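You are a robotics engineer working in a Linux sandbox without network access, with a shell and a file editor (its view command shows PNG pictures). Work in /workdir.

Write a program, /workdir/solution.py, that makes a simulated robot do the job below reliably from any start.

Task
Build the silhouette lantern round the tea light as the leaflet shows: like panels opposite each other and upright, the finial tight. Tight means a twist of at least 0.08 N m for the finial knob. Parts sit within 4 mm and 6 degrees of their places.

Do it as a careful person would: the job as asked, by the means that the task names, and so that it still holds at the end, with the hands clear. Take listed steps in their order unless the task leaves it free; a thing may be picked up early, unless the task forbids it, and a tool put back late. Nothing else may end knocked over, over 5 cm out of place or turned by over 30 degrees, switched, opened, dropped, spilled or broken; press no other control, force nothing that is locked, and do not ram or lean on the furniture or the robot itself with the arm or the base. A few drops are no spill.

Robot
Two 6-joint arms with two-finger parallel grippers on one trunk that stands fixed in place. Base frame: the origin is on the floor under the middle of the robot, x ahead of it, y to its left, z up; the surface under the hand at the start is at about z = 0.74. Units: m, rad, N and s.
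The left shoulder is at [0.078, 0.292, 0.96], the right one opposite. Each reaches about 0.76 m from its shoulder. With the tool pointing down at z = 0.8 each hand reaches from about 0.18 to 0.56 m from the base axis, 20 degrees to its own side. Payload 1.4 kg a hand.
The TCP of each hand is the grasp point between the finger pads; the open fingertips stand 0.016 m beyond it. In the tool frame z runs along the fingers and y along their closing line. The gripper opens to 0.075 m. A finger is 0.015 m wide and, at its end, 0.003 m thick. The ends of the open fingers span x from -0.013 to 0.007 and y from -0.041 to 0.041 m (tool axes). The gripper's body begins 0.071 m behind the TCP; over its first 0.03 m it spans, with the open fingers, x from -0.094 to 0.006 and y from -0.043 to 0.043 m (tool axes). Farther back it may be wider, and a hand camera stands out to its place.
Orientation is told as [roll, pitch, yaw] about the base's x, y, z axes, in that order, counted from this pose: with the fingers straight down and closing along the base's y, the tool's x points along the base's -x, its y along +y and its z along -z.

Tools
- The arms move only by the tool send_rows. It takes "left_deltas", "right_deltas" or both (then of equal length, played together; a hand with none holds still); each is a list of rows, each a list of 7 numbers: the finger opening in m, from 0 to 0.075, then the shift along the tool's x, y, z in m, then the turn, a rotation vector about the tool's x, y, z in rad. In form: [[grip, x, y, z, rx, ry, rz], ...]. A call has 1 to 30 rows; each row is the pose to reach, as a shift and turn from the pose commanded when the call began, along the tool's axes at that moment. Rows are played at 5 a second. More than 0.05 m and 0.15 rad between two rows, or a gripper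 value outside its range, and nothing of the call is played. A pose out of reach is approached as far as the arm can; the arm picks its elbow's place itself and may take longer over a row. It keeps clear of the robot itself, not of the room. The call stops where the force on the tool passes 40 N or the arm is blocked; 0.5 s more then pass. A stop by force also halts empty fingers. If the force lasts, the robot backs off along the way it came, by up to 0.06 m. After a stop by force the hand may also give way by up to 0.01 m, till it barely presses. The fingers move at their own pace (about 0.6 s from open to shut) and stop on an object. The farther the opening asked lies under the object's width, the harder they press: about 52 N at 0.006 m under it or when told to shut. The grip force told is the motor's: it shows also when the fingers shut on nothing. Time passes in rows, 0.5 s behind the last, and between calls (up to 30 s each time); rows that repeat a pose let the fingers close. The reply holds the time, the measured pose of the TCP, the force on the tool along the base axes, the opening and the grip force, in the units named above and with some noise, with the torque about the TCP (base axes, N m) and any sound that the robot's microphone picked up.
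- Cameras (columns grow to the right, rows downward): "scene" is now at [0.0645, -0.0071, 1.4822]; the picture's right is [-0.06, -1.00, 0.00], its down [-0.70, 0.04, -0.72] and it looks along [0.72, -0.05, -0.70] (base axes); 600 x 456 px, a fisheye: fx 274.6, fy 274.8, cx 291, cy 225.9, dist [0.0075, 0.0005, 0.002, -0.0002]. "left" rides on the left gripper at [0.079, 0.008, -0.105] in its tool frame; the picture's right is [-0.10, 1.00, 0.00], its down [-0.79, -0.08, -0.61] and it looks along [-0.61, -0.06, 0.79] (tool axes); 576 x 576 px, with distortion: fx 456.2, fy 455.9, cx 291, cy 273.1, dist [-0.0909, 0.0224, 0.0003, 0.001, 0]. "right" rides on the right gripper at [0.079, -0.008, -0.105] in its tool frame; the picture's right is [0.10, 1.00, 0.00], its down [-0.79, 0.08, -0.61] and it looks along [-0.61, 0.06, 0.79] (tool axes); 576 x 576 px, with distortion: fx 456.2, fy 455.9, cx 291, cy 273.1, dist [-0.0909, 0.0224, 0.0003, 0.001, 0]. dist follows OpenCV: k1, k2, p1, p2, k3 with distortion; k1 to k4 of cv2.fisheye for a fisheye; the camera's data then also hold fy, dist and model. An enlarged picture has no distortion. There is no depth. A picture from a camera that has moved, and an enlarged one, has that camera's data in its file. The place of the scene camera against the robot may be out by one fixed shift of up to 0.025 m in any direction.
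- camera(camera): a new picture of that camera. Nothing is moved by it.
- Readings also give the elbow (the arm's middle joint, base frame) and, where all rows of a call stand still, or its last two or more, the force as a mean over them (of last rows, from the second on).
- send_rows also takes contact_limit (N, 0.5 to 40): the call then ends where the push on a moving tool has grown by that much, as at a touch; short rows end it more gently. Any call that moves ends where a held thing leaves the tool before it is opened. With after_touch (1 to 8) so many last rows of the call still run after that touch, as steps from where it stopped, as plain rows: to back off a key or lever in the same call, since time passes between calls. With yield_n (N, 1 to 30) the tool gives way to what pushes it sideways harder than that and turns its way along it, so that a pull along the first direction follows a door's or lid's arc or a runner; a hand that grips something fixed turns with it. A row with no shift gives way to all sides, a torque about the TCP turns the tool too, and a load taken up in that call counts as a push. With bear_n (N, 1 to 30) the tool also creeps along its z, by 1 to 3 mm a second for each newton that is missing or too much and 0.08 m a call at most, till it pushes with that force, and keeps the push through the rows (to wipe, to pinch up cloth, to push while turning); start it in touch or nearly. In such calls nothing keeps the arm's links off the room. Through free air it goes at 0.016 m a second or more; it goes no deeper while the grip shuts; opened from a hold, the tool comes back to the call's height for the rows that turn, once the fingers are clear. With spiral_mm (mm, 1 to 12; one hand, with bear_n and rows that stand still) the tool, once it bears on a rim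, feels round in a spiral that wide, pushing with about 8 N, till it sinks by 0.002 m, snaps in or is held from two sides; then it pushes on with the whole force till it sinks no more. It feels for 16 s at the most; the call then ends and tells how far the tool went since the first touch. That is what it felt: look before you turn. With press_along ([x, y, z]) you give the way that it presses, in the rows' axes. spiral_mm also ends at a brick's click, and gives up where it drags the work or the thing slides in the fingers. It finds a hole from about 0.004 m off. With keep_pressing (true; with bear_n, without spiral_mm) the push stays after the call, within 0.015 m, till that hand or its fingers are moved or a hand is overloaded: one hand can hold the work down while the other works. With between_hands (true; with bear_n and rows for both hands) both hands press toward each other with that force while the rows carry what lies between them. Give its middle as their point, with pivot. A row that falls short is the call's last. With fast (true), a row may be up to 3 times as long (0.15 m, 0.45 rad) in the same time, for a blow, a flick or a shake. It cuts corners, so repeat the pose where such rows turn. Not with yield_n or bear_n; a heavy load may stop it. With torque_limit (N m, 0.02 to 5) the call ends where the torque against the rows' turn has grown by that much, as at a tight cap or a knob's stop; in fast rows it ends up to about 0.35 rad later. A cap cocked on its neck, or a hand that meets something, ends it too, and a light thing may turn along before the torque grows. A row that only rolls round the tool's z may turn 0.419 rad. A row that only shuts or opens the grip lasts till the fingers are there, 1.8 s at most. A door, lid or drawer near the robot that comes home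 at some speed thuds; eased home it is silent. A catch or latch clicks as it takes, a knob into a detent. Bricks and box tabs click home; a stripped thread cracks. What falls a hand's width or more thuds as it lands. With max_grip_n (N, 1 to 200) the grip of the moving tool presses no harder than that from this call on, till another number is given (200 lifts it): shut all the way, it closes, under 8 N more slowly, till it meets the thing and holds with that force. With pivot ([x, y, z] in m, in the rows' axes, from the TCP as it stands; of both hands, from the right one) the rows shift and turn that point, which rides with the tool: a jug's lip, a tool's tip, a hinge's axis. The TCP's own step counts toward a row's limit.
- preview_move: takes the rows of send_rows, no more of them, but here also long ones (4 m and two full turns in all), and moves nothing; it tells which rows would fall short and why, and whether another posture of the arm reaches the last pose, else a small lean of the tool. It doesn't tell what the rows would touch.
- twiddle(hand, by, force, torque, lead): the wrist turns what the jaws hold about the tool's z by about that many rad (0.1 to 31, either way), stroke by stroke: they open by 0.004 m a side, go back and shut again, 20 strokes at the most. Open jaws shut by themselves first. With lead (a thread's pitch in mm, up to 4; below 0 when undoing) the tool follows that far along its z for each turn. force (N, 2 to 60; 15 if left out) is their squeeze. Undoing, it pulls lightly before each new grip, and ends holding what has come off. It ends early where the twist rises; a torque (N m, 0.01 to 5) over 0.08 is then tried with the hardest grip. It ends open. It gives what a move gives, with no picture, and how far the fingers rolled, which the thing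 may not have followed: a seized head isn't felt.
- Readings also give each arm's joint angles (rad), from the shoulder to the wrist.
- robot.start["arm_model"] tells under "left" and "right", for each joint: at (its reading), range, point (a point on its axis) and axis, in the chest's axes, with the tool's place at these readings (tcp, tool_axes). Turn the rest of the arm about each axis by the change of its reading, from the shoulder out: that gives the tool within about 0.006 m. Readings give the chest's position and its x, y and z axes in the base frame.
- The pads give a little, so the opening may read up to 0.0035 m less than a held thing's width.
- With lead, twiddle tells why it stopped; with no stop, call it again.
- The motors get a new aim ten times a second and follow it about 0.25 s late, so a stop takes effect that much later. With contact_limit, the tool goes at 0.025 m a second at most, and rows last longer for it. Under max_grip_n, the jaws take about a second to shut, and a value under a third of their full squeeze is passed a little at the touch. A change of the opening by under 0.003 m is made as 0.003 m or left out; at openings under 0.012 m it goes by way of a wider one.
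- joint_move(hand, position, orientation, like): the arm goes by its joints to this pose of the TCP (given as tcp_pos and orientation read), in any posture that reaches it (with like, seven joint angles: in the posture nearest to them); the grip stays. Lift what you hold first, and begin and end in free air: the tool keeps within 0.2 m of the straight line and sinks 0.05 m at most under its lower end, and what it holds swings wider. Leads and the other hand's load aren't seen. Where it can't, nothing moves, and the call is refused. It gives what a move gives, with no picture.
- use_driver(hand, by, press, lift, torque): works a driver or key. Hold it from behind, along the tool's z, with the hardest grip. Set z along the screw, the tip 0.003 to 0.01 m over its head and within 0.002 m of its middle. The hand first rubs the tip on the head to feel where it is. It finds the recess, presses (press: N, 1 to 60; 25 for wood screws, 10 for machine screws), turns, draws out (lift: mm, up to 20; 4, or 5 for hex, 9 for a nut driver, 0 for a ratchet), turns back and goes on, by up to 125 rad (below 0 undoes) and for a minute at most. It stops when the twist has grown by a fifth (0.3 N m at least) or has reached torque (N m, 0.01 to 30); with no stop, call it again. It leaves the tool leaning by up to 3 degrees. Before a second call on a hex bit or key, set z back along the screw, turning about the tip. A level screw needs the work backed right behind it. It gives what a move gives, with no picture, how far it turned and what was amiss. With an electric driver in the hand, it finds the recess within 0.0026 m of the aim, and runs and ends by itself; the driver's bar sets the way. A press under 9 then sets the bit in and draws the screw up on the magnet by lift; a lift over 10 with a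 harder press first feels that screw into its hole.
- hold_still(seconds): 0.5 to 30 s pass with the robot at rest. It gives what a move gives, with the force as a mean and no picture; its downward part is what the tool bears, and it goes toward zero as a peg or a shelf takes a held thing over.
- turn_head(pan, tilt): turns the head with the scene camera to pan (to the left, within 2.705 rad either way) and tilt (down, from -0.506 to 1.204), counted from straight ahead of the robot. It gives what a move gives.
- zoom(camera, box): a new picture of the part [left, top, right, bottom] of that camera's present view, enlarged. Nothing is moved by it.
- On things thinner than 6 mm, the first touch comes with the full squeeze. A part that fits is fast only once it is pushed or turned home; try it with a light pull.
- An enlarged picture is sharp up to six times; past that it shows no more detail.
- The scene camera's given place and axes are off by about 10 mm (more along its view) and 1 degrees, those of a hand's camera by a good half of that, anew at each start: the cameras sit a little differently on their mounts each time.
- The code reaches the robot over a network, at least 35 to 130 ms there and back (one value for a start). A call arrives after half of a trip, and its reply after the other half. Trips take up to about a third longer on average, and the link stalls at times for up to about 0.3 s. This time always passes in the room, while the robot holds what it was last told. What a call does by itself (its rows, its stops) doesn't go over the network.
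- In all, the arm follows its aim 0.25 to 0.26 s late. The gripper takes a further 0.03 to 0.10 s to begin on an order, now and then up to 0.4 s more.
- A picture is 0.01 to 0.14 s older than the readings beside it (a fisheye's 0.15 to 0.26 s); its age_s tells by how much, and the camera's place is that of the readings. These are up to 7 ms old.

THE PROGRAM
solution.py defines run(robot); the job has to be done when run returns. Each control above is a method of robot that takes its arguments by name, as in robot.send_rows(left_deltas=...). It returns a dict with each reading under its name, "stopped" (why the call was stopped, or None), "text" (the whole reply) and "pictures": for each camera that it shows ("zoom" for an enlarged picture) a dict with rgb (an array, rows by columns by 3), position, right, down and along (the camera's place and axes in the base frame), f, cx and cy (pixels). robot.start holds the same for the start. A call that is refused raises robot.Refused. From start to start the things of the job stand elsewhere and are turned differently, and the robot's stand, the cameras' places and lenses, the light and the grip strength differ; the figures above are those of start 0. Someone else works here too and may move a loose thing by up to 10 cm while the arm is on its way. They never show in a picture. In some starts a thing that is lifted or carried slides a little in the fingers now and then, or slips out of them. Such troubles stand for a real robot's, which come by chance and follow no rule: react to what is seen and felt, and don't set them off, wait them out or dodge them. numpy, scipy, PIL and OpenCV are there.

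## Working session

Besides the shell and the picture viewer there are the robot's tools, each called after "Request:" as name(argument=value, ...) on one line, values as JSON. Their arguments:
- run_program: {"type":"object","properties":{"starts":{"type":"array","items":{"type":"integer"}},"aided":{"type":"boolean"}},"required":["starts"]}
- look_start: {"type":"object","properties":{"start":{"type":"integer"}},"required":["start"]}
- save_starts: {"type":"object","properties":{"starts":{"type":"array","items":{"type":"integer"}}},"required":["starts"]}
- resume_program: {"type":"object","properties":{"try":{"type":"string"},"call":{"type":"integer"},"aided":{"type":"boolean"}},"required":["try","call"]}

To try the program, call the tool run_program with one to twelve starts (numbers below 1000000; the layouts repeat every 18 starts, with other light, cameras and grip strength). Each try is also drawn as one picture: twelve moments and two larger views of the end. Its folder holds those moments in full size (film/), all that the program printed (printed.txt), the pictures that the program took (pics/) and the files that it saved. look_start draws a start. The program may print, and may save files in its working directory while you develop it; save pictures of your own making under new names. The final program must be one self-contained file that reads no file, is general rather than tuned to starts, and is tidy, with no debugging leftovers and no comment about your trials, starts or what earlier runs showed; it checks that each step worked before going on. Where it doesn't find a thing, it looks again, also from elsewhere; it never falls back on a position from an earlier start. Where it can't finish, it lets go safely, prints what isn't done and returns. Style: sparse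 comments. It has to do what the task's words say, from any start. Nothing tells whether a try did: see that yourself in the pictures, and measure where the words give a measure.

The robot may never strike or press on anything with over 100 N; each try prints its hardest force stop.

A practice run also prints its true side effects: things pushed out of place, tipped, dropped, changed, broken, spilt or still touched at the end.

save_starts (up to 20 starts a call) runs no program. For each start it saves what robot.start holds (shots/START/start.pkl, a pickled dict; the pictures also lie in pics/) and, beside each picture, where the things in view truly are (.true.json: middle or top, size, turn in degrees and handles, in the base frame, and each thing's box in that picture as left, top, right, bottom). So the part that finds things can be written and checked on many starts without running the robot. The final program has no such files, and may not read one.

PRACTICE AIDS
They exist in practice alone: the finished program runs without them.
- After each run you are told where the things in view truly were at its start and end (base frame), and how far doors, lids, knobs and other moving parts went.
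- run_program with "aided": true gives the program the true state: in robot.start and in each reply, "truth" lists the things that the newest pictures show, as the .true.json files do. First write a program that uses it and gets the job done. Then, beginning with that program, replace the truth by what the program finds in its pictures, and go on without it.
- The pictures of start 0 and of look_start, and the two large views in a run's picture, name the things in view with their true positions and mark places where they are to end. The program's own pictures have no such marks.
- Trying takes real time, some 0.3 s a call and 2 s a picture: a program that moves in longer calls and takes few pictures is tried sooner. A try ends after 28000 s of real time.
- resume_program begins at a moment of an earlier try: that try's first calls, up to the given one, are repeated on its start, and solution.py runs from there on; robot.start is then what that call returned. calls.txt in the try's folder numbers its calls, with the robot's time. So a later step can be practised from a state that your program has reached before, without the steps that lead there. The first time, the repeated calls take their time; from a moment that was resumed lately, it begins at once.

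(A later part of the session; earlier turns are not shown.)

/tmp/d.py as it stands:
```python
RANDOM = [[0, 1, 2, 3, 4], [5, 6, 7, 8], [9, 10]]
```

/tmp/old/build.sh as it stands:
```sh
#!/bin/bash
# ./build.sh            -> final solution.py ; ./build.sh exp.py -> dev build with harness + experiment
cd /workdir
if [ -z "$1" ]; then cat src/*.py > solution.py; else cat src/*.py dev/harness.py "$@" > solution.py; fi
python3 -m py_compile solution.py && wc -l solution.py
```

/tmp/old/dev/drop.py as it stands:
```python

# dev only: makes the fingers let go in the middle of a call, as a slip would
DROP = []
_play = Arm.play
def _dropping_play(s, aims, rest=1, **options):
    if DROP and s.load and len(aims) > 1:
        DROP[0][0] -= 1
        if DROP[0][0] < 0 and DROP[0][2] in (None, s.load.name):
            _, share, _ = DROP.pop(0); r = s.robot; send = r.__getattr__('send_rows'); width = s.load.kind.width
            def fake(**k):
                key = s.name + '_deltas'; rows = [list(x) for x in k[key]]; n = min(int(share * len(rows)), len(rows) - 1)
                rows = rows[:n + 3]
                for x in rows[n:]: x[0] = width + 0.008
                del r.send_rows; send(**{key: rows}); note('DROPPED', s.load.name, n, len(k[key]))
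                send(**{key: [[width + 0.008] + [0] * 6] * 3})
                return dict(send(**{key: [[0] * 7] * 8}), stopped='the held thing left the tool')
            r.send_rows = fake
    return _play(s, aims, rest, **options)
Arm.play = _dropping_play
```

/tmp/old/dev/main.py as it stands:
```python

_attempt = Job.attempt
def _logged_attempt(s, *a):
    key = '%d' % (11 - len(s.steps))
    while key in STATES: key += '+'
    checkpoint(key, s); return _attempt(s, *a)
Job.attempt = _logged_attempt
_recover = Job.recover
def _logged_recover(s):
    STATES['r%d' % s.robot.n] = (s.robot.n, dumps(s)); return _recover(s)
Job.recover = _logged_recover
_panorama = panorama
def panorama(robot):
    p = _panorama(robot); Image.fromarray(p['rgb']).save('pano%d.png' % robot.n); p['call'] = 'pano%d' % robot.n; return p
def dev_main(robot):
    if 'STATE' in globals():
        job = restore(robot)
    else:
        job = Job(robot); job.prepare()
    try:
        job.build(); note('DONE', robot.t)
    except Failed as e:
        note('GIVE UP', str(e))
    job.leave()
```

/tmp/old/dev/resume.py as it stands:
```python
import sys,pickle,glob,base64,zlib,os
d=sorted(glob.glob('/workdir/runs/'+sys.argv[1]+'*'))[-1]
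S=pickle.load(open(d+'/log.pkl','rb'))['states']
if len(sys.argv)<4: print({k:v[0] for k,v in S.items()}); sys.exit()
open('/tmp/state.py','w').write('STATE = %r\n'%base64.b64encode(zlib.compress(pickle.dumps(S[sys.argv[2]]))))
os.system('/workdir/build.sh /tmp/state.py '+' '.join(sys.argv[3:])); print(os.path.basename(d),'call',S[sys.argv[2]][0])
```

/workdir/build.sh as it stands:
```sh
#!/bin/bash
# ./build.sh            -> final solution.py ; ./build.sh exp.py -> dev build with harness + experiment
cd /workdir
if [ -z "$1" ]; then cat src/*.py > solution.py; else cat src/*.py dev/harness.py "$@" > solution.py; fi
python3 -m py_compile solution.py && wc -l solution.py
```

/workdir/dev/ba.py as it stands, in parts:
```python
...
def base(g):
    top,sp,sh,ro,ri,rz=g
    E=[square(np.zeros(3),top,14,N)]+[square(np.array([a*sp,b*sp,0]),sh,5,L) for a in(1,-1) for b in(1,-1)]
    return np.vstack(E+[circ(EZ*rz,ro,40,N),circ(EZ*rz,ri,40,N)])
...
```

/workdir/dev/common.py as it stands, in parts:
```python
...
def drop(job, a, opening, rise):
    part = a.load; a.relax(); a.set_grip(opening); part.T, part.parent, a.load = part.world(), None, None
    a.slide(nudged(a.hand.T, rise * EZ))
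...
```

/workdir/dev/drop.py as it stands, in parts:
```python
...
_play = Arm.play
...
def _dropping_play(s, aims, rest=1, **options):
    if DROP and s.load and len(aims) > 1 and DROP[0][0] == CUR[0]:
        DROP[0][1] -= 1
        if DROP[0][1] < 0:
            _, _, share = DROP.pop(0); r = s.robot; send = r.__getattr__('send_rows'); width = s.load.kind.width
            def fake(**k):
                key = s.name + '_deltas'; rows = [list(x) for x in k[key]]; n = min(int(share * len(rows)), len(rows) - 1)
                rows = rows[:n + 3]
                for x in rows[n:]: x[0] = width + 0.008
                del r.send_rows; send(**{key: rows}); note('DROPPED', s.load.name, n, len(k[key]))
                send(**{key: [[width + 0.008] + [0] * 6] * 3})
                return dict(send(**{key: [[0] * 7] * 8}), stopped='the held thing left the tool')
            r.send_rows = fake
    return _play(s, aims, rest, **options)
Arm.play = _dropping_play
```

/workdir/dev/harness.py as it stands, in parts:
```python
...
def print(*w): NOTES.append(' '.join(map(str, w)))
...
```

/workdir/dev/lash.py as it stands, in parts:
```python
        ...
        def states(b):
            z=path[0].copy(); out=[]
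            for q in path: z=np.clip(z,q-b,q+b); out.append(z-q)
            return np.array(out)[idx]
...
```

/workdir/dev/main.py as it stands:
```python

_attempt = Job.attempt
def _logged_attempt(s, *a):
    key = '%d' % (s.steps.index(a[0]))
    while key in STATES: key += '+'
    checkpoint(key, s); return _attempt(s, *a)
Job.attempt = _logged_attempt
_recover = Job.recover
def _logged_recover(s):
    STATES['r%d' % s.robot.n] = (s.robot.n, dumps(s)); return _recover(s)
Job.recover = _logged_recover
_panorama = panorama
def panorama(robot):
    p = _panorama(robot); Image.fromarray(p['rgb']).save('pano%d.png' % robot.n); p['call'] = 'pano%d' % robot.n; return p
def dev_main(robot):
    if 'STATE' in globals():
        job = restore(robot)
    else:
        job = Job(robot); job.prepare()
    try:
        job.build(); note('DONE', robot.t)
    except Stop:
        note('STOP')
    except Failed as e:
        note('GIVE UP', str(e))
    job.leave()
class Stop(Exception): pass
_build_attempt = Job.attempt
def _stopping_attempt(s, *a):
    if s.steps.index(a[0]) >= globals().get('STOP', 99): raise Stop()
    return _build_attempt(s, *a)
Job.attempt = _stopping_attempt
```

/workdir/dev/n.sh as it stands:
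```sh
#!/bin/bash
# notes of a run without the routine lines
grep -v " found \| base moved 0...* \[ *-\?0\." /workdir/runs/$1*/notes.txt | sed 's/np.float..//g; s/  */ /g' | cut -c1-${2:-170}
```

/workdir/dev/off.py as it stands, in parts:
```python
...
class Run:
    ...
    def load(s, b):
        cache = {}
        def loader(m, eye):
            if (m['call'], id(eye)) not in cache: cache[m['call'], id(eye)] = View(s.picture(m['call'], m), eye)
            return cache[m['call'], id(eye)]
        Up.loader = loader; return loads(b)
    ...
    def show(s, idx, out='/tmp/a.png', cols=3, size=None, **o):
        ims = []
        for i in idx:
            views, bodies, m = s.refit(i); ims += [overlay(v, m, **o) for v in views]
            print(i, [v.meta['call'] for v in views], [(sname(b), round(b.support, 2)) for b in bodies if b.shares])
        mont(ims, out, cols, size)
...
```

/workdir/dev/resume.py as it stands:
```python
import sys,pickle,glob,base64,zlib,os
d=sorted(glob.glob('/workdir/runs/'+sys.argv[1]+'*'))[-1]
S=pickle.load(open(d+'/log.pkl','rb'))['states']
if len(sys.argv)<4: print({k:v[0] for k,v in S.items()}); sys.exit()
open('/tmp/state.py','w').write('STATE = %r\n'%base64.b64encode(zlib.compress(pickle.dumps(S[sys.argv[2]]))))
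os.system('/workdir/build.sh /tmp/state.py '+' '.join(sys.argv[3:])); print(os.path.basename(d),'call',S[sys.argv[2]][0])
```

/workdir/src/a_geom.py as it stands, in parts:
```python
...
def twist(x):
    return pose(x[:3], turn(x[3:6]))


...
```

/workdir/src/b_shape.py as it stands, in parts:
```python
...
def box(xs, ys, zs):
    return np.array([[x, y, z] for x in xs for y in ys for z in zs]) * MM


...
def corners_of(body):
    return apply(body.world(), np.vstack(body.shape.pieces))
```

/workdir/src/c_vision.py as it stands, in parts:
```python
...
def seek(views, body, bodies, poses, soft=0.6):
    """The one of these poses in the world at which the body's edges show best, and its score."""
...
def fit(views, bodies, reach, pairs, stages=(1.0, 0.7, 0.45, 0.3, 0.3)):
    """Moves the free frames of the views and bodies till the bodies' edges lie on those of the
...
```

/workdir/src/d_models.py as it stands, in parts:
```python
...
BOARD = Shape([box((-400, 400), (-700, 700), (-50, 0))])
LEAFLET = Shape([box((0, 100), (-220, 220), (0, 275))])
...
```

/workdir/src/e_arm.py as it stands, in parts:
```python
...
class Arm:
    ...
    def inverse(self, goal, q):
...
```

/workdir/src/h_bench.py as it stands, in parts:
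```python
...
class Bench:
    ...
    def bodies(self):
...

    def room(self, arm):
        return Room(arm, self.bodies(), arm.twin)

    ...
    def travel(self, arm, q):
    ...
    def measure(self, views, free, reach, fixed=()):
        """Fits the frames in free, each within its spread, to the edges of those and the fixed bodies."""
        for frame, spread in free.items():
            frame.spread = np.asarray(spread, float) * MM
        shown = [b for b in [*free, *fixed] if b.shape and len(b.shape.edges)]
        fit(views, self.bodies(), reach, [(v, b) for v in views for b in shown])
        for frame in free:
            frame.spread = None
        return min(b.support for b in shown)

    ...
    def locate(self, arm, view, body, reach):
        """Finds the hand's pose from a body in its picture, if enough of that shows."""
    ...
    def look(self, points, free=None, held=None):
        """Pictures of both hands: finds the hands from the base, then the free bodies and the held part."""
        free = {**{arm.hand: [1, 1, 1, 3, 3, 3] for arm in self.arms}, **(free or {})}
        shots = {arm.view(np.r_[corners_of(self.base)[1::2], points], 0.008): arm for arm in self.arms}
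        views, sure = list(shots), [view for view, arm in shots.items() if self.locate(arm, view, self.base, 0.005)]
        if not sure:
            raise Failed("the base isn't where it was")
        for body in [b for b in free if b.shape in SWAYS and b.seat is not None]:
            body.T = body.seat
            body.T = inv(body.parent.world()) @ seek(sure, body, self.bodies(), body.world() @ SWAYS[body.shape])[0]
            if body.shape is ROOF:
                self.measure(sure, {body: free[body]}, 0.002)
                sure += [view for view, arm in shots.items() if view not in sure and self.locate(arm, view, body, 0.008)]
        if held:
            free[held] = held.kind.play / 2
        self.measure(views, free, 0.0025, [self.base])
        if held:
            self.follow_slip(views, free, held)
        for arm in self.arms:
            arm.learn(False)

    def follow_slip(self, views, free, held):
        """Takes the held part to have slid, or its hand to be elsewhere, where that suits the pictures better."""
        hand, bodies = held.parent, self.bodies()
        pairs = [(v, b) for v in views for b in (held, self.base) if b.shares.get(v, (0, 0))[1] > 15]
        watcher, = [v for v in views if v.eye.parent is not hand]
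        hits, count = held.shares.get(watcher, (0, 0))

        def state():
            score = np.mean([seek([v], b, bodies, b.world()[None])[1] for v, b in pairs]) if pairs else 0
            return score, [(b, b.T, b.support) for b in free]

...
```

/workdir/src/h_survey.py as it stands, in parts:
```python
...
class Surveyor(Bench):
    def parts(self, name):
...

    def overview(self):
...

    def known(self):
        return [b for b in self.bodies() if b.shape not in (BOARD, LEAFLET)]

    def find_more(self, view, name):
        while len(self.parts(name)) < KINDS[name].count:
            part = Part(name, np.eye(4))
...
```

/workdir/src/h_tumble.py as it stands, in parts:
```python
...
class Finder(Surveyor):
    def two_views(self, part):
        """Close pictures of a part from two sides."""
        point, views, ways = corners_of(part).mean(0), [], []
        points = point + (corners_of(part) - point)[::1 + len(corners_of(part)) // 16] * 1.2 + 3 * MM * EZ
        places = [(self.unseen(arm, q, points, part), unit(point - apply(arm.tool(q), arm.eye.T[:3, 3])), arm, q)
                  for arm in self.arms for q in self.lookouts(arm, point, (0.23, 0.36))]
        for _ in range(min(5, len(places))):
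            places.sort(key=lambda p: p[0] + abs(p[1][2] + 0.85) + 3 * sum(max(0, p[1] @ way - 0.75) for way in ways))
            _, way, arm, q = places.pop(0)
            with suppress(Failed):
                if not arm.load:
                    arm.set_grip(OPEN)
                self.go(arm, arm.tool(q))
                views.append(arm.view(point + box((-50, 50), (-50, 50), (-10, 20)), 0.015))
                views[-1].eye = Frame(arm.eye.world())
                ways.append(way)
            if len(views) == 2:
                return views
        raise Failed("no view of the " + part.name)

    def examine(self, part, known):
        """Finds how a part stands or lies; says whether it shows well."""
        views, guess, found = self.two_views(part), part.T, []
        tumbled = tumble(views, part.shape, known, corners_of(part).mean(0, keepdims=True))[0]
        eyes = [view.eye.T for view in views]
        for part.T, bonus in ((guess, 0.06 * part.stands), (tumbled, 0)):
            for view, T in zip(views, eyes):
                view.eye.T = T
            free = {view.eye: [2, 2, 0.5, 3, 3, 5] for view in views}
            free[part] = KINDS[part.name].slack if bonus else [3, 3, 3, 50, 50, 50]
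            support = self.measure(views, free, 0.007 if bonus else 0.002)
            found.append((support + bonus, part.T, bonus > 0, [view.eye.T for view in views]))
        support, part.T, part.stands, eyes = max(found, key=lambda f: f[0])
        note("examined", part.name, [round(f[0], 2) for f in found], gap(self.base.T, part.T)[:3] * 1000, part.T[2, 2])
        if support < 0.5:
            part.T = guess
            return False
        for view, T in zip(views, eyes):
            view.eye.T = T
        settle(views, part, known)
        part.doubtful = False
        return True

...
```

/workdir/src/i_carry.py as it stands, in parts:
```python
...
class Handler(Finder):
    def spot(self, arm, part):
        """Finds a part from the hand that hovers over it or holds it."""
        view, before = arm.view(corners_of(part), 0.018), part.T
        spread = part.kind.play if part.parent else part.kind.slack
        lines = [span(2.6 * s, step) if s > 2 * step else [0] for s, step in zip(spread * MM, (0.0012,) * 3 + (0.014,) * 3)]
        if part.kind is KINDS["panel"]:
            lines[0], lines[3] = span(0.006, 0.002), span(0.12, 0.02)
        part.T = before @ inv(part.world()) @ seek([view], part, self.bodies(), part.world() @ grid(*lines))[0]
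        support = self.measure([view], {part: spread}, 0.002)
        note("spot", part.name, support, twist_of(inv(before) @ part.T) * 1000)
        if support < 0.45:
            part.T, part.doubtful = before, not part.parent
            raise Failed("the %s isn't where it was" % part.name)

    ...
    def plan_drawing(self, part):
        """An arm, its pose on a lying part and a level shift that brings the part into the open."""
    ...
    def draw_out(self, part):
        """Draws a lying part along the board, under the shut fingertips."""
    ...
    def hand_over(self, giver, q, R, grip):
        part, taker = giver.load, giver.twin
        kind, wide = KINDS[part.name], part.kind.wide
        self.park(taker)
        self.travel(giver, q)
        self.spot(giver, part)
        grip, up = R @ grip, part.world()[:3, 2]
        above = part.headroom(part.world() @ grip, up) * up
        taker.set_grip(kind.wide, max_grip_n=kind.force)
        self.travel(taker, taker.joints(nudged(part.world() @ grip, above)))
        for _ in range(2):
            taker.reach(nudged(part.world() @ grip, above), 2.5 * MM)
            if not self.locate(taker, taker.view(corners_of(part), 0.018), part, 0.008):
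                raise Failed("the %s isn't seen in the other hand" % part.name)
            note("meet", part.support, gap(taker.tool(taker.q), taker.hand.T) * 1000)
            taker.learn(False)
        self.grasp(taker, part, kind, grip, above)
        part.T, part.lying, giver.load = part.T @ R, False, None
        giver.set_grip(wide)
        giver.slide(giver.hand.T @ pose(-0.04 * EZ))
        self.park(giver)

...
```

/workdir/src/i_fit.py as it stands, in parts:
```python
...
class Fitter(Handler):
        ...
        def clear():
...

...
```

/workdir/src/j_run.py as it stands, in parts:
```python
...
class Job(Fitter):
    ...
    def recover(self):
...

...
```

```bash
cd /workdir && sed -n 60,238p src/c_vision.py
```

```text
def visible_edges(view, body, others):
    T, origin = body.world(), view.eye.world()[:3, 3]
    E = body.shape.edges
    towards = unit(apply(inv(T), origin) - E[:, :3])
    E = E[((E[:, 6:9] * towards).sum(1) > 0) & ((E[:, 12:15] * towards).sum(1) <= 0)]
    E = E[view.holds(view.pixels(apply(T, E[:, :3])))]
    points = apply(T, E[:, :3])
    keep = ray_hits(origin, points, body, -0.15 * MM) > 0.999
    for other in others:
        if other is not body:
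            hit = ray_hits(origin, points, other, 0)
            keep &= np.isinf(hit) if body.shape.black and other.shape.black else hit > 0.997
    return E[keep]


def projected(view, T, E):
    points = apply(T, E[:, :3])
    uv = view.pixels(points)
    along = unit(view.pixels(points + 1e-5 * E[:, 3:6] @ T[:3, :3].T) - uv)
    normal = np.c_[-along[:, 1], along[:, 0]]
    outward = view.pixels(points + 1e-5 * E[:, 9:12] @ T[:3, :3].T) - uv
    return uv, normal * np.where((normal * outward).sum(1) < 0, -1, 1)[:, None]


def contrast(change, tint):
    return np.where(tint.any(-1), (change * tint).sum(-1), np.linalg.norm(change, axis=-1))


def edge_score(view, uv, normal, tint, blur):
    """How well edges with these normals show at uv (any leading axes), from 0 to 1."""
    at = np.clip(np.rint(uv).astype(int), 0, view.size - 1)
    slope = view.slope(blur)[at[..., 1], at[..., 0]]
    across = contrast((slope * normal[..., None, :]).sum(-1), tint)
    along = np.linalg.norm(slope[..., 0] * normal[..., 1:] - slope[..., 1] * normal[..., :1], axis=-1)
    across = np.maximum(across - along, 0)
    return across / (across + 0.8) * view.holds(uv, 0)


def best_shift(view, uv, normal, tint, reach):
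    shift, pick = np.zeros(2), slice(None, None, 1 + len(uv) // 160)
    while reach > 2:
        step = max(1, int(np.ceil(reach / 18)))
        line = np.arange(-np.ceil(reach / step), np.ceil(reach / step) + 1) * step
        grid = np.stack(np.meshgrid(line, line), -1).reshape(-1, 2)
        score = edge_score(view, uv[pick] + shift + grid[:, None], normal[pick], tint[pick], 1 + (step > 1) + (step > 3))
        shift = shift + grid[np.argmax(score.mean(1) * (1 - 0.15 * (grid ** 2).sum(1) / reach ** 2))]
        reach = 1.5 * step
    return shift


def placed_edge_score(view, P, along, out, tint, blur):
    """The same for samples of edges that are given in the camera's axes."""
    xy = P[..., :2] / np.maximum(P[..., 2:], 1e-3)
    normal = unit(along[..., :2] - xy * along[..., 2:])[..., ::-1] * [-1, 1]
    normal *= np.sign((normal * (out[..., :2] - xy * out[..., 2:])).sum(-1, keepdims=True))
    return edge_score(view, xy * view.f + view.centre, normal, tint, blur)


def pose_scores(view, E, poses, blur):
    """The mean score of a body's visible edges at each of many like poses."""
    E, scores = E[::1 + len(E) // 150], []
    for T in np.array_split(inv(view.eye.world()) @ poses, 1 + len(poses) // 1500):
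        P, along, out = (E[:, k:k + 3] @ T[:, :3, :3].transpose(0, 2, 1) for k in (0, 3, 9))
        scores.append(placed_edge_score(view, P + T[:, None, :3, 3], along, out, E[:, 15:], blur).mean(1))
    return np.concatenate(scores)


def outline_scores(view, E, poses, blur):
    """The mean score of those edges that face the camera, at each of many poses that may be quite unlike."""
    T = inv(view.eye.world()) @ poses
    origins = np.linalg.inv(T)[:, :3, 3]
    face, behind = (origins @ N.T - (E[:, :3] * N).sum(1) for N in (E[:, 6:9], E[:, 12:15]))
    i, k = np.nonzero((face > 0) & (behind <= 0))
    P, along, out = (np.einsum("nij,nj->ni", T[i, :3, :3], E[k, c:c + 3]) for c in (0, 3, 9))
    scores = placed_edge_score(view, P + T[i, :3, 3], along, out, E[k, 15:], blur)
    return np.bincount(i, scores, len(T)) / (np.bincount(i, minlength=len(T)) + 8)


def grid(*lines):
    """Poses for all combinations of shifts along x, y, z and turns about them."""
    x = np.stack(np.meshgrid(*lines, indexing="ij"), -1).reshape(-1, 6)
    poses = np.tile(np.eye(4), (len(x), 1, 1))
    poses[:, :3, 3], poses[:, :3, :3] = x[:, :3], Rotation.from_rotvec(x[:, 3:]).as_matrix()
    return poses


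def span(reach, step):
    return np.arange(-round(reach / step), round(reach / step) + 1) * step


def seek(views, body, bodies, poses, soft=0.6):
    """The one of these poses in the world at which the body's edges show best, and its score."""
    total, count = np.zeros(len(poses)), 1e-9
    for view in views:
        E = visible_edges(view, body, bodies)
        if len(E) > 8:
            scale = view.f / np.linalg.norm(body.world()[:3, 3] - view.eye.world()[:3, 3])
            total += len(E) * pose_scores(view, E, poses, int(np.clip(soft * MM * scale + 0.5, 1, 3)))
            count += len(E)
    return poses[total.argmax()], total.max() / count


def find_edges(view, uv, normal, tint, reach):
    s = np.arange(-np.ceil(reach) - 1.5, np.ceil(reach) + 1.6, 0.5)
    along = np.c_[-normal[:, 1], normal[:, 0]][:, None]
    line = uv[:, None] + s[:, None] * normal[:, None]
    profile = sum(view.colours(line + k * along) for k in (-2.2, 0, 2.2)) / 3
    rise, s = contrast(profile[:, 4:] - profile[:, :-4], tint[:, None]), s[2:-2]
    a, b, c = rise[:, :-2], rise[:, 1:-1], rise[:, 2:]
    merit = np.where((b >= a) & (b >= c), b * np.exp(-0.5 * (s[1:-1] / reach) ** 2), -1)
    rows, i = np.arange(len(uv)), merit.argmax(1)
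    a, b, c = a[rows, i], b[rows, i], c[rows, i]
    offset = s[1:-1][i] + 0.25 * (a - c) / np.minimum(a - 2 * b + c, -1e-6)
    floor = 0.06 + 3 * view.grain
    weight = np.clip(b / floor - 1, 0, 1) * (merit[rows, i] > 0)
    return uv + np.clip(offset, s[0], s[-1])[:, None] * normal, weight


def fit(views, bodies, reach, pairs, stages=(1.0, 0.7, 0.45, 0.3, 0.3)):
    """Moves the free frames of the views and bodies till the bodies' edges lie on those of the
    pictures. reach (m) is how far a body may appear from where it is expected. Each body's
    support becomes the share of its visible edges that was found."""
    free = []
    for frame in [f for start in [v.eye for v in views] + bodies for f in start.chain()]:
        if frame.spread is not None and frame not in free:
            free.append(frame)
    priors = [f.T for f in free]
    matches = []
    for stage, width in enumerate(stages):
        matches = []
        for view, body in pairs:
            E = visible_edges(view, body, bodies)
            if len(E) < 4:
                continue
            T = body.world()
            scale = view.f / np.linalg.norm(apply(T, E[:, :3].mean(0)) - view.eye.world()[:3, 3])
            uv, normal = projected(view, T, E)
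            if stage < 2:
                uv = uv + best_shift(view, uv, normal, E[:, 15:], reach * scale / (1 + 3 * stage))
            leash = max(1.5, width * (1.2 * MM + 0.15 * reach * (stage < 2)) * scale + 0.6)
            found, weight = find_edges(view, uv, normal, E[:, 15:], leash)
            matches.append((view, body, E, found, normal, weight, leash, 0.4 + 0.12 * MM * scale))
        for _ in range(4):
            adjust(free, priors, matches)
    for body in bodies:
        body.shares = {}
    for view, body, E, found, normal, weight, _, noise in matches:
        miss = ((view.pixels(apply(body.world(), E[:, :3])) - found) * normal).sum(1)
        body.shares[view] = (((np.abs(miss) < 1.5 * noise) & (weight > 0.3)).sum(), len(E))
    for body in bodies:
        hits, total = np.sum([(0, 4), *body.shares.values()], 0)
        body.support = hits / total
    return matches


def adjust(free, priors, matches):
    if not free:
        return
    spread = np.concatenate([f.spread for f in free])
    H = np.diag(spread ** -2)
    g = np.concatenate([twist_of(inv(T) @ f.T) for T, f in zip(priors, free)]) / spread ** 2
    for view, body, E, found, normal, weight, leash, noise in matches:
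        points, eye = apply(body.world(), E[:, :3]), view.eye.world()
        P = apply(inv(eye), points)
        miss = ((P[:, :2] / P[:, 2:] * view.f + view.centre - found) * normal).sum(1)
        pull = np.c_[normal, -(normal * P[:, :2]).sum(1) / P[:, 2]] * view.f / P[:, 2:] @ eye[:3, :3].T
        J = np.zeros((len(E), len(spread)))
        for sign, start in ((1, body), (-1, view.eye)):
            for frame in start.chain():
                if frame in free:
                    F, k = frame.world(), 6 * free.index(frame)
                    J[:, k:k + 6] += sign * np.c_[pull @ F[:3, :3], np.cross(points - F[:3, 3], pull) @ F[:3, :3]]
        w = weight / (1 + (miss / (0.3 * leash)) ** 2) / noise ** 2
        H += J.T @ (J * w[:, None])
        g += J.T @ (w * miss)
    step = -np.linalg.solve(H, g)
    for k, frame in enumerate(free):
        frame.T = frame.T @ twist(step[6 * k:6 * k + 6])
```

```bash
cd /workdir && cat > /tmp/e.py <<'E'
from dev.ed import *
sub('src/h_tumble.py','''box((-50, 50), (-50, 50), (-10, 20)), 0.015))
''','''box((-60, 60), (-60, 60), (-10, 20)), 0.015))
                self.locate(arm, views[-1], self.base, 0.005)
''')
sub('src/h_tumble.py','''    def examine(self, part, known):
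        """Finds how a part stands or lies; says whether it shows well."""''','''    def examine(self, part, known, again=True):
        """Finds how a part stands or lies; says whether it shows well. What shows only fairly is looked at again."""''')
sub('src/h_tumble.py','''        if support < 0.5:
            part.T = guess
            return False
''','''        if again and 0.35 < support < 0.75 and self.examine(part, known, False):
            return True
        if again and support < 0.75 or support < 0.55:
            part.T = guess
            return False
''')
E
PYTHONPATH=/workdir python3 /tmp/e.py
cat > /tmp/q.py <<'E'
from dev.off import *
import dev.off as o
np.set_printoptions(precision=3,suppress=True,linewidth=200)
o.note=print
for pat,key,name in (('032_start83','4+++++','post'),('032_start86','6+++','panel')):
    r=Run(pat); job=r.load(r.states[key][1]); a,b=job.arms; a.twin,b.twin=b,a
    ks=[k for k in r.states if k[0]=='r' and r.states[k][0]<r.states[key][0]]; job=r.load(r.states[ks[-1]][1]); a,b=job.arms; a.twin,b.twin=b,a
    part=[p for p in job.parts(name) if p.lying][0]; print(ks[-1],corners_of(part).mean(0)-job.base.T[:3,3],part.T[:3,2])
    for _ in range(3):
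        t=time.time(); p=job.plan_drawing(part); T=part.T@p[1]; print(round(time.time()-t,1),T[:3,3]-job.base.T[:3,3],'z',T[:3,2],'x',T[:3,0])
E
PYTHONPATH=/workdir python3 /tmp/q.py 2>&1 | tr -s ' \n' ' ' | sed 's/draw/\ndraw/g' | cut -c1-330
```

```text
r986 [ 0.073 0.007 -0.024] [ 0.088 -0.996 0.01 ] 
draw 5.490742647270075 ('right', array([[ 0.143, -0.987, 0.074], [ 0.001, 0.021, 0.081]]), array([ 0.043, -0.025, 0. ])) 11.2 [ 0.078 -0.036 -0.002] z [ 0.15 -0.071 -0.986] x [-0.636 -0.771 -0.041] 
draw 4.474045289299597 ('right', array([[ 0.15 , -0.982, 0.112], [ 0.002, 0.022, 0.08 ]]), array([ 0.035, -0.035, 0. ])) 7.5 [ 0.079 -0.036 -0.002] z [ 0.16 -0.108 -0.981] x [-0.903 -0.417 -0.102] 
draw 7.508130516670718 ('right', array([[ 0.059, -0.976, -0.21 ], [-0.009, 0.021, 0.08 ]]), array([0.013, 0.048, 0. ])) 12.5 [ 0.067 -0.037 -0.002] z [ 0.041 0.205 -0.978] x [-0.956 0.293 0.021] r524 [ 0.087 -0.028 -0.022] [-0.004 1. -0.006] 
draw 3.7359299225843845 ('left', array([[ 0.016, -0.848, -0.53 ], [-0. , 0.017, 0.08 ]]), array([0.025, 0.043, 0. ])) 3.1 [ 0.089 0.009 -0.005] z [-0.1 -0.536 -0.838] x [-0.022 0.844 -0.536] 
draw 5.686899637733191 ('right', array([[-0.074, -0.783, 0.618], [ 0.002, 0.016, 0.024]]), array([ 0.035, -0.035, 0. ])) 8.5 [ 0.087 -0.047 -0.005] z [-0.009 0.613 -0.79 ] x [ 0.196 -0.774 -0.603] 
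draw 4.360432028322148 ('right', array([[-0.014, -0.938, 0.347], [ 0. , 0.017, 0.039]]), array([0.025, 0.043, 0. ])) 7.5 [ 0.089 -0.032 -0.005] z [-0.083 0.341 -0.936] x [-0.007 -0.94 -0.342] 
```

```bash
cd /workdir && cat > /tmp/e.py <<'E'
from dev.ed import *
sub('src/h_tumble.py','''        if again and 0.35 < support < 0.75 and self.examine(part, known, False):
            return True
        if again and support < 0.75 or support < 0.55:
            part.T = guess
            return False
''','''        if support < (0.75 if again else 0.55):
            if again and support > 0.35 and self.examine(part, known, False):
                return True
            part.T = guess
            return False
''')
E
PYTHONPATH=/workdir python3 /tmp/e.py
cat > dev/fresh.py <<'E'

_restore = restore
def restore(robot):
    job = _restore(robot); a, b = job.arms; a.twin, b.twin = b, a
    for s in job.steps: s.failures = 0
    job.recover(); return job
E
echo "STOP = 7" > /tmp/d.py; python3 dev/resume.py 032_start86 r524 dev/fresh.py /tmp/d.py dev/main.py
```

```text
2607 solution.py
032_start86 call 524
```

Request:
resume_program(try="032_start86", call=524)

```text
start 86: the program ran to its end; ended at 1618 s after 218 calls; force stops 0; side effects: none; picture: runs/033_start86/film.png
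truly, at the start (base frame, m): battery tea light middle [0.258, 0.208, 0.766], turned -112.0 degrees; corner post middle [0.427, 0.247, 0.803], turned -90.0 degrees; corner post middle [0.427, 0.202, 0.803], turned -90.0 degrees; corner post middle [0.427, 0.157, 0.803], turned -90.0 degrees; corner post middle [0.427, 0.112, 0.803], turned -90.0 degrees; fir tree panel middle [0.455, -0.17, 0.792], turned -90.0 degrees; butterfly panel middle [0.455, -0.27, 0.792], turned -90.0 degrees; fir tree panel middle [0.365, -0.27, 0.792], turned -90.0 degrees; butterfly panel middle [0.365, -0.17, 0.792], turned -90.0 degrees; lantern roof middle [0.267, -0.21, 0.776], turned -90.0 degrees; finial knob middle [0.385, 0.178, 0.764], turned -88.0 degrees; lantern base middle [0.372, -0.02, 0.765], turned -90.0 degrees; green job board middle [0.342, -0.02, 0.756], turned -90.0 degrees; lantern leaflet middle [0.64, -0.038, 0.873], turned -93.0 degrees
truly, at the end (base frame, m): battery tea light middle [0.372, -0.019, 0.792], turned 8.0 degrees; corner post middle [0.408, -0.056, 0.809], turned 0.0 degrees; corner post middle [0.408, 0.016, 0.809], turned 180.0 degrees; corner post middle [0.336, -0.056, 0.809], turned -90.0 degrees; corner post middle [0.336, 0.016, 0.809], turned 0.0 degrees; fir tree panel middle [0.336, -0.02, 0.818], turned 90.0 degrees; butterfly panel middle [0.453, -0.27, 0.792], turned -90.0 degrees; fir tree panel middle [0.408, -0.02, 0.818], turned -90.0 degrees; butterfly panel middle [0.363, -0.17, 0.792], turned -90.0 degrees; lantern roof middle [0.267, -0.21, 0.776], turned -90.0 degrees; finial knob middle [0.385, 0.178, 0.764], turned -88.0 degrees; pendant box middle [0.372, -0.71, 0.749], turned -86.0 degrees; wax tin middle [0.462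, -0.71, 0.748], turned -90.0 degrees
 739 f96 STOP
```

```bash
cd /workdir && dev/n.sh 033_start86 170 | tr -d '\n' | sed 's/ [0-9]* f[0-9]* /\n&/g' | head -50 | cut -c1-220
```

```text
## checkpoint 6 call 538 t 1148.7
 547 f4 examined panel [(0.15), (0.91)] [ 87. -69.4 -21.7] -0.0012
 547 f4 ends [((694.8258777704359), 'fir'), ((292.40046041549965), 'fir')]
 547 f4 draw 5.89 ('right', array([[-0.09, -1. , -0.03], [ 0.01, 0.02, 0.03]]), array([ 0. , -0.05, 0. ]))
 550 f5 spot panel 0.43 [ 1.6 0. -1.4 -0.6 1.3 0.3]
 550 f5 TROUBLE the panel isn't where it was## checkpoint 6+ call 565 t 1242.5
 574 f9 examined panel [(0.15), (0.88)] [ 86.8 16.3 -22.2] 0.0024
 574 f9 ends [((293.3034704246959), 'fir'), ((703.6544125150835), 'fir')]
 574 f9 draw 6.26 ('right', array([[-0.4 , -0.91, 0.14], [ 0.01, 0.02, 0.02]]), array([ 0.04, -0.02, 0. ]))
 577 f10 spot panel 0.84 [ 9.2 0. -0. 0.9 -5.9 -0.1]
 583 f10 TROUBLE the panel lay where it couldn't be taken## checkpoint 6++ call 598 t 1347.2
 607 f14 examined panel [(0.26), (0.73)] [116.5 -1.3 -23.9] 0.0006
 613 f18 examined panel [(0.96), (0.96)] [117.3 -2.9 -23.9] 0.0024
 613 f18 ends [((265.7877941317229), 'fir'), ((718.1963992937749), 'fir')]
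 617 f19 spot panel 0.95 [ 0.5 -1.2 1. -2.6 2. 0.2]
 622 f19 take right 0.0 [ 0.8 0.9 4.5 -4.6 -1.5 -0.5] 0.0639
 624 f20 spot panel 0.91 [ 0.2 -0.5 0.7 -3.5 -3.7 -2.7]
 624 f20 meeting 2.55 [[ 0.22 0.47 -0.85] [ 0.33 0.01 0.99]]
 627 f21 spot panel 0.93 [ 0. -0.2 0.3 1.9 -1.2 -1.5]
 632 f22 meet 0.95 [-2.9 7.3 7.3 5.1 -1.6 -2.3]
 634 f23 meet 0.76 [ 5. -9.5 -1.4 6.1 5.1 4.7]
 639 f23 take left -20.0 [ 0.2 -1.7 -0.1 -3. -3.5 0.7] 0.0012
 645 f24 watch 38 0.77 0.91
 654 f30 line up [-0.2 0.7 -2.6] [3.6 2.2 1.2] 0.86
 658 f33 hook [-34.6 0. 80.8] tops [-34.5 0.2] [37.9 0.3] [0.82 0.9 0.93]
 662 f36 centre [-34.4 -0.4 77. ] tops [-34.3 0.4] [37.8 0.5] [0.83 0.88 0.9 ]
 666 f39 centre [-32.4 -0.1 75.3] tops [-36.1 0.2] [37.6 -0.2] [0.81 0.86 0.94]
 670 f42 centre [-32.7 1. 73.8] tops [-36.7 -1.3] [37.3 -0.3] [0.83 0.93 0.92]
 673 f45 centre [-32.7 0.7 46.1] tops [-36.2 -0.2] [37.9 -0.3] [0.79 0.91 0.94]
 677 f49 slid? slid 0.68 0.69 [ 0.03 -0.05 -0.04] [-2.8 0.1 0.1 -0.2 20.3 0.9]
 677 f49 centre [-36.1 0.7 46. ] tops [-33.5 -0.3] [39.2 -0.5] [0.79 0.91 0.93]
 681 f52 centre [-35. -0.9 44.7] tops [-34.2 -0. ] [40.1 -0.6] [0.8 0.89 0.96]
 685 f55 centre [-34.4 -1.4 44.5] tops [-34.4 -0.8] [39.9 -0.6] [0.81 0.93 0.96]
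 689 f58 centre [-33.7 -0.9 43.5] tops [-34.8 -0.1] [39.6 -0.6] [0.8 0.93 0.95]
 697 f62 watch 35 0.79 0.84
 704 f69 line up [ 0.01 -0.73 0.73] [-6.3 2.1 -5.3] 0.87
 708 f72 hook [-32. 0.7 81.8] tops [-38.1 -1. ] [35.1 0. ] [0.93 0.89 0.9 ]
 712 f75 hook [-34.5 -3. 81.4] tops [-35.4 0.2] [37.7 4.2] [0.92 0.88 0.88]
 716 f78 centre [-35.5 -0.5 76.5] tops [-36.3 0.4] [38.4 1.1] [0.94 0.88 0.93]
 720 f81 centre [-29.8 0.1 75.3] tops [-39. -0.2] [35.3 0.4] [0.94 0.91 0.91]
 724 f84 centre [-30.7 -1.6 76.2] tops [-39.2 1.4] [35.2 0.2] [0.95 0.85 0.89]
 728 f87 centre [-32.3 1.2 75. ] tops [-36.6 -0.5] [35.2 -0.6] [0.94 0.91 0.92]
 731 f90 centre [-32.9 1.1 45.4] tops [-36.2 0. ] [35.4 -0.5] [0.92 0.93 0.92]
 739 f96 confirm panel 0.79 [ 0.1 0. 0.4 -2.3 -3.6 -0.9]
 739 f96 STOPcalls 742 cpu 157 fits 96
```

```bash
cd /workdir && echo "STOP = 5" > /tmp/d.py; python3 dev/resume.py 032_start83 r986 dev/fresh.py /tmp/d.py dev/main.py
```

```text
2607 solution.py
032_start83 call 986
```

Request:
resume_program(try="032_start83", call=986)

```text
start 83: the program ran to its end; ended at 3004 s after 225 calls; force stops 0; side effects: none; picture: runs/034_start83/film.png
truly, at the start (base frame, m): battery tea light middle [0.287, 0.045, 0.766], turned 170.0 degrees; corner post middle [0.477, 0.198, 0.803], turned -90.0 degrees; corner post middle [0.477, 0.153, 0.803], turned -90.0 degrees; corner post middle [0.477, 0.108, 0.803], turned -90.0 degrees; corner post middle [0.477, 0.063, 0.803], turned -90.0 degrees; fir tree panel middle [0.505, -0.22, 0.792], turned -90.0 degrees; butterfly panel middle [0.505, -0.32, 0.792], turned -90.0 degrees; fir tree panel middle [0.415, -0.32, 0.792], turned -90.0 degrees; butterfly panel middle [0.415, -0.22,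 0.792], turned -90.0 degrees; lantern roof middle [0.325, -0.348, 0.776], turned -86.0 degrees; lantern base middle [0.422, -0.07, 0.765], turned -90.0 degrees; green job board middle [0.392, -0.07, 0.756], turned -90.0 degrees; lantern leaflet middle [0.693, -0.075, 0.873], turned -85.0 degrees
truly, at the end (base frame, m): battery tea light middle [0.422, -0.07, 0.792], turned 80.0 degrees; corner post middle [0.386, -0.034, 0.809], turned -90.0 degrees; corner post middle [0.458, -0.106, 0.809], turned -90.0 degrees; corner post middle [0.458, -0.034, 0.809], turned 0.0 degrees; corner post middle [0.386, -0.106, 0.809], turned -180.0 degrees; fir tree panel middle [0.503, -0.22, 0.792], turned -90.0 degrees; butterfly panel middle [0.503, -0.32, 0.792], turned -90.0 degrees; fir tree panel middle [0.413, -0.32, 0.792], turned -90.0 degrees; butterfly panel middle [0.413, -0.22, 0.792], turned -90.0 degrees; lantern roof middle [0.325, -0.348, 0.776], turned -86.0 degrees; finial knob middle [0.54, 0.232, 0.764], turned 2.0 degrees; pendant box middle [0.422, -0.76, 0.749], turned -86.0 degrees
1208 f56 STOP
```

```bash
cd /workdir && dev/n.sh 034_start83 170 | tr -d '\n' | sed 's/ *[0-9]* f[0-9]* /\n&/g' | grep -v "corner \[\|line up\|watch" | head -50 | cut -c1-200
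```

```text
## checkpoint 4 call 1000 t 2494.
11012 f0 tumbled post 0.36 [510.9 -89. 759.8] 0.
311021 f4 examined post [(0.53), (0.74)] [ 65.3 42.1 -20. ] -0.
01741027 f8 examined post [(0.57), (0.44)] [ 68.6 43. -20.7] -0.
04541027 f8 ends [((0.11675418), None), ((0.03168828), None)]
1027 f8 draw 4.96 ('right', array([[ 0.13, -0.99, -0.08], [ 0. , 0.02, 0.06]]), array([0.04, 0.04, 0. ]))
1030 f9 spot post 0.9 [-1.4 -0. -0.8 0.1 56.2 -0. ]
1035 f9 TROUBLE the post lay where it couldn't be taken## checkpoint 4+ call 1050 t 2619.
11063 f9 tumbled post 0.6 [548.8 -19.6 748.4] -0.
02581072 f13 examined post [(0.43), (0.62)] [113.8 -34.1 -25.8] -0.
0171079 f17 examined post [(0.61), (0.67)] [111.8 -32. -20.8] -0.
00641079 f17 ends [((0.010704652), None), ((0.10955533), None)]
1082 f18 spot post 0.5 [10.4 -2.6 -0.7 5.1 -0.2 -4.9]
1086 f18 take left 0.0 [ 9.8 -5.9 10.9 18.1 13.4 -7.6] 0.
03051088 f18 TROUBLE the fingers don't get hold of the post## checkpoint 4++ call 1103 t 2740.
11114 f18 tumbled post 0.63 [553. -23.6 749.7] 0.
0271123 f22 examined post [(0.59), (0.58)] [112.2 70.9 -25.4] 0.
0731130 f26 examined post [(0.73), (0.85)] [107.9 70.6 -20.4] -0.
02681130 f26 ends [((0.10355721), None), ((0.007972891), None)]
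1133 f27 spot post 0.52 [-0.9 -0. 0.1 4.6 23.7 9.2]
1136 f27 take left 0.0 [-0.2 -0.1 0.5 -1.5 1.4 0.5] 0.
01161138 f28 spot post 0.48 [-0.4 1.1 -3.3 71.6 -5.7 -2.4]
1138 f28 meeting 1.77 [[ 0.1 -0.9 -0.3] [ 0.3 0.1 1. ]]
1142 f29 spot post 0.19 [ 0. -8.8 -8.3 -304.3 0.1 -0.1]
1142 f29 TROUBLE the post isn't where it was## checkpoint 4+++ call 1156 t 2873.
31157 f30 spot post 0.93 [ 0.2 1.1 -0.8 -1. -3.5 -0.4]
1157 f30 meeting 1.8 [[-0. -0.98 -0.19] [ 0.27 0.11 0.96]]
1160 f31 spot post 0.9 [ 0. 1.1 -0.7 99.4 0.1 -0.3]
1163 f33 meet 0.89 [ -3.8 1.1 -5.2 46.1 -18.4 -15.4]
1165 f34 meet 0.94 [ 1.9 0.9 0.8 4.3 4.7 -2.8]
1169 f34 take right 0.0 [ 0.5 1.1 0.2 -4.3 -4. -6.3] 0.
891203 f53 down [ -0.1 0.2 -20.1] [-2.7 13.2 -4.6] 0.
911208 f56 confirm post 0.89 [-0.2 0.2 0.1 1.6 -0.9 -0. ]
1208 f56 STOPcalls 1211 cpu 206 fits 56
```

```bash
cd /workdir && cat > /tmp/q.py <<'E'
from dev.off import *
r=Run('034_start83')
r.show([15,16,17,26,27,28],cols=4,size=420)
E
PYTHONPATH=/workdir python3 /tmp/q.py
```

```text
15 [1075, 1079] [('POST', np.float64(0.61))]
16 [1075, 1079] [('POST', np.float64(0.67))]
17 [1082] [('POST', np.float64(0.5))]
26 [1133] [('POST', np.float64(0.52))]
27 [1138] [('POST', np.float64(0.48))]
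28 [1142] [('POST', np.float64(0.19))]
```

View /tmp/a.png

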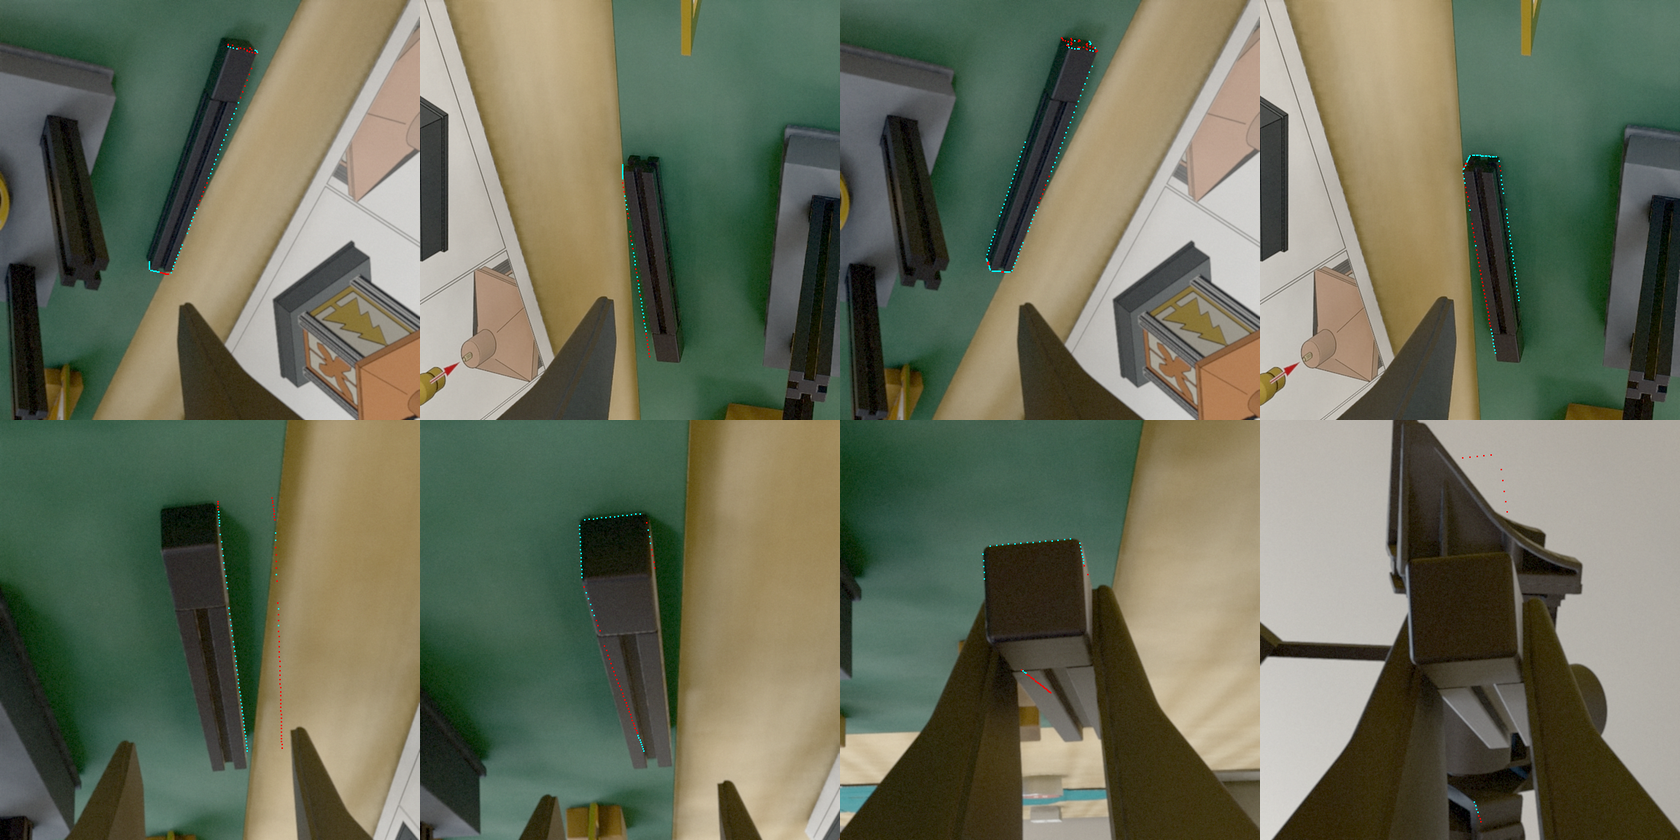

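```bash
cd /workdir && cat > /tmp/e.py <<'E'
from dev.ed import *
sub('src/h_survey.py','''    def known(self):
        return [b for b in self.bodies() if b.shape not in (BOARD, LEAFLET)]

''','')
sub('src/h_bench.py','''    def room(self, arm):''','''    def known(self):
        """The bodies that may hide a part."""
        return [b for b in self.bodies() if b.shape not in (BOARD, LEAFLET)]

    def room(self, arm):''')
sub('src/h_bench.py','fit(views, self.bodies(), reach','fit(views, self.known(), reach')
sub('src/i_carry.py','seek([view], part, self.bodies(),','seek([view], part, self.known(),')
sub('src/i_carry.py','''        self.travel(giver, q)
        self.spot(giver, part)
''','''        self.travel(giver, q)
        with suppress(Failed):
            self.spot(giver, part)
''')
sub('src/h_bench.py','seek(sure, body, self.bodies(),','seek(sure, body, self.known(),')
sub('src/h_bench.py','hand, bodies = held.parent, self.bodies()','hand, bodies = held.parent, self.known()')
E
PYTHONPATH=/workdir python3 /tmp/e.py; export OMP_NUM_THREADS=1;  PYTHONPATH=/workdir python3 dev/t14.py : 034_start83 | cut -c1-130; PYTHONPATH=/workdir python3 dev/t14.py -22::2 032_start83 | cut -c1-100
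```

```text
83 f2 True [np.float64(0.53), np.float64(0.76)] mid [ 70.5   6.2 -24.2] axis [ 1.1 -9.9 -0.4] | old post [ (0.53),  (0.74)] [ 65.3
83 f6 True [np.float64(0.66), np.float64(0.68)] mid [ 72.7   4.  -21.8] axis [  1. -10.  -0.] | old post [ (0.57),  (0.44)] [ 68.6
83 f11 True [np.float64(0.64), np.float64(0.68)] mid [111.2   4.5 -25.4] axis [-1.1  9.9  0.2] | old post [ (0.43),  (0.62)] [113.
83 f15 True [np.float64(0.57), np.float64(0.58)] mid [106.3  35.9 -22.1] axis [ 1.1 -9.9 -0.4] | old post [ (0.61),  (0.67)] [111.
83 f20 True [np.float64(0.59), np.float64(0.79)] mid [110.8  34.9 -21.9] axis [  0.4 -10.   -0.1] | old post [ (0.59),  (0.58)] [1
83 f24 True [np.float64(0.91), np.float64(0.91)] mid [111.1  34.1 -23.3] axis [  0.4 -10.    0. ] | old post [ (0.73),  (0.85)] [1
83 f111 True [np.float64(0.16), np.float64(0.42)] mid [ 71.3   7.9 -21.7] axis [  0.9 -10.    0.2] |
83 f115 True [np.float64(0.22), np.float64(0.74)] mid [ 70.1   7.9 -18.4] axis [  0.9 -10.    0.1] |
83 f119 False [np.float64(0.31), np.float64(0.35)] mid [-240.1 -404.4  -26.2] axis [-0.  10.   0.3] 
83 f123 True [np.float64(0.17), np.float64(0.58)] mid [ 73.5   8.1 -25.2] axis [  0.9 -10.    0.1] |
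83 f127 True [np.float64(0.23), np.float64(0.54)] mid [ 67.3 -29.4 -11.4] axis [-1.  10.   0.1] | ol
83 f148 True [np.float64(0.22), np.float64(0.67)] mid [ 70.6   5.7 -18.9] axis [  0.9 -10.    0.1] |
83 f152 True [np.float64(0.18), np.float64(0.66)] mid [ 74.1   8.6 -24.6] axis [  1.  -10.   -0.2] |
83 f156 False [np.float64(0.38), np.float64(0.31)] mid [ 68.2   9.8 -22.3] axis [ 1.5 -9.9 -0.6] | o
83 f160 True [np.float64(0.14), np.float64(0.55)] mid [ 70.6   5.3 -21.9] axis [  0.9 -10.    0.1] |
83 f165 True [np.float64(0.12), np.float64(0.39)] mid [ 74.4   1.3 -29.8] axis [  1.  -10.   -0.1] |
83 f169 True [np.float64(0.13), np.float64(0.54)] mid [ 70.8 -25.8 -17. ] axis [-0.8 10.  -0.4] | ol
```

```bash
cd /workdir && cat > /tmp/e.py <<'E'
from dev.ed import *
sub('dev/drop.py','''                del r.send_rows; send''','''                TRUE[:] = [(s, s.command @ twist(np.array(rows[-1][1:])), s.motors), (s.twin, s.twin.command, s.twin.aim)]
                del r.send_rows; send''')
sub('dev/drop.py','''    return _play(s, aims, rest, **options)
''','''    try: return _play(s, aims, rest, **options)
    finally:
        for a, command, aim in TRUE: a.command, a.aim = command, a.inverse(command, a.motors)
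        TRUE.clear()
TRUE = []
''')
E
PYTHONPATH=/workdir python3 /tmp/e.py; ./build.sh dev/main.py; tar czf bak/v6.tgz src dev; python3 -c "import solution"
```

```text
2601 solution.py
```

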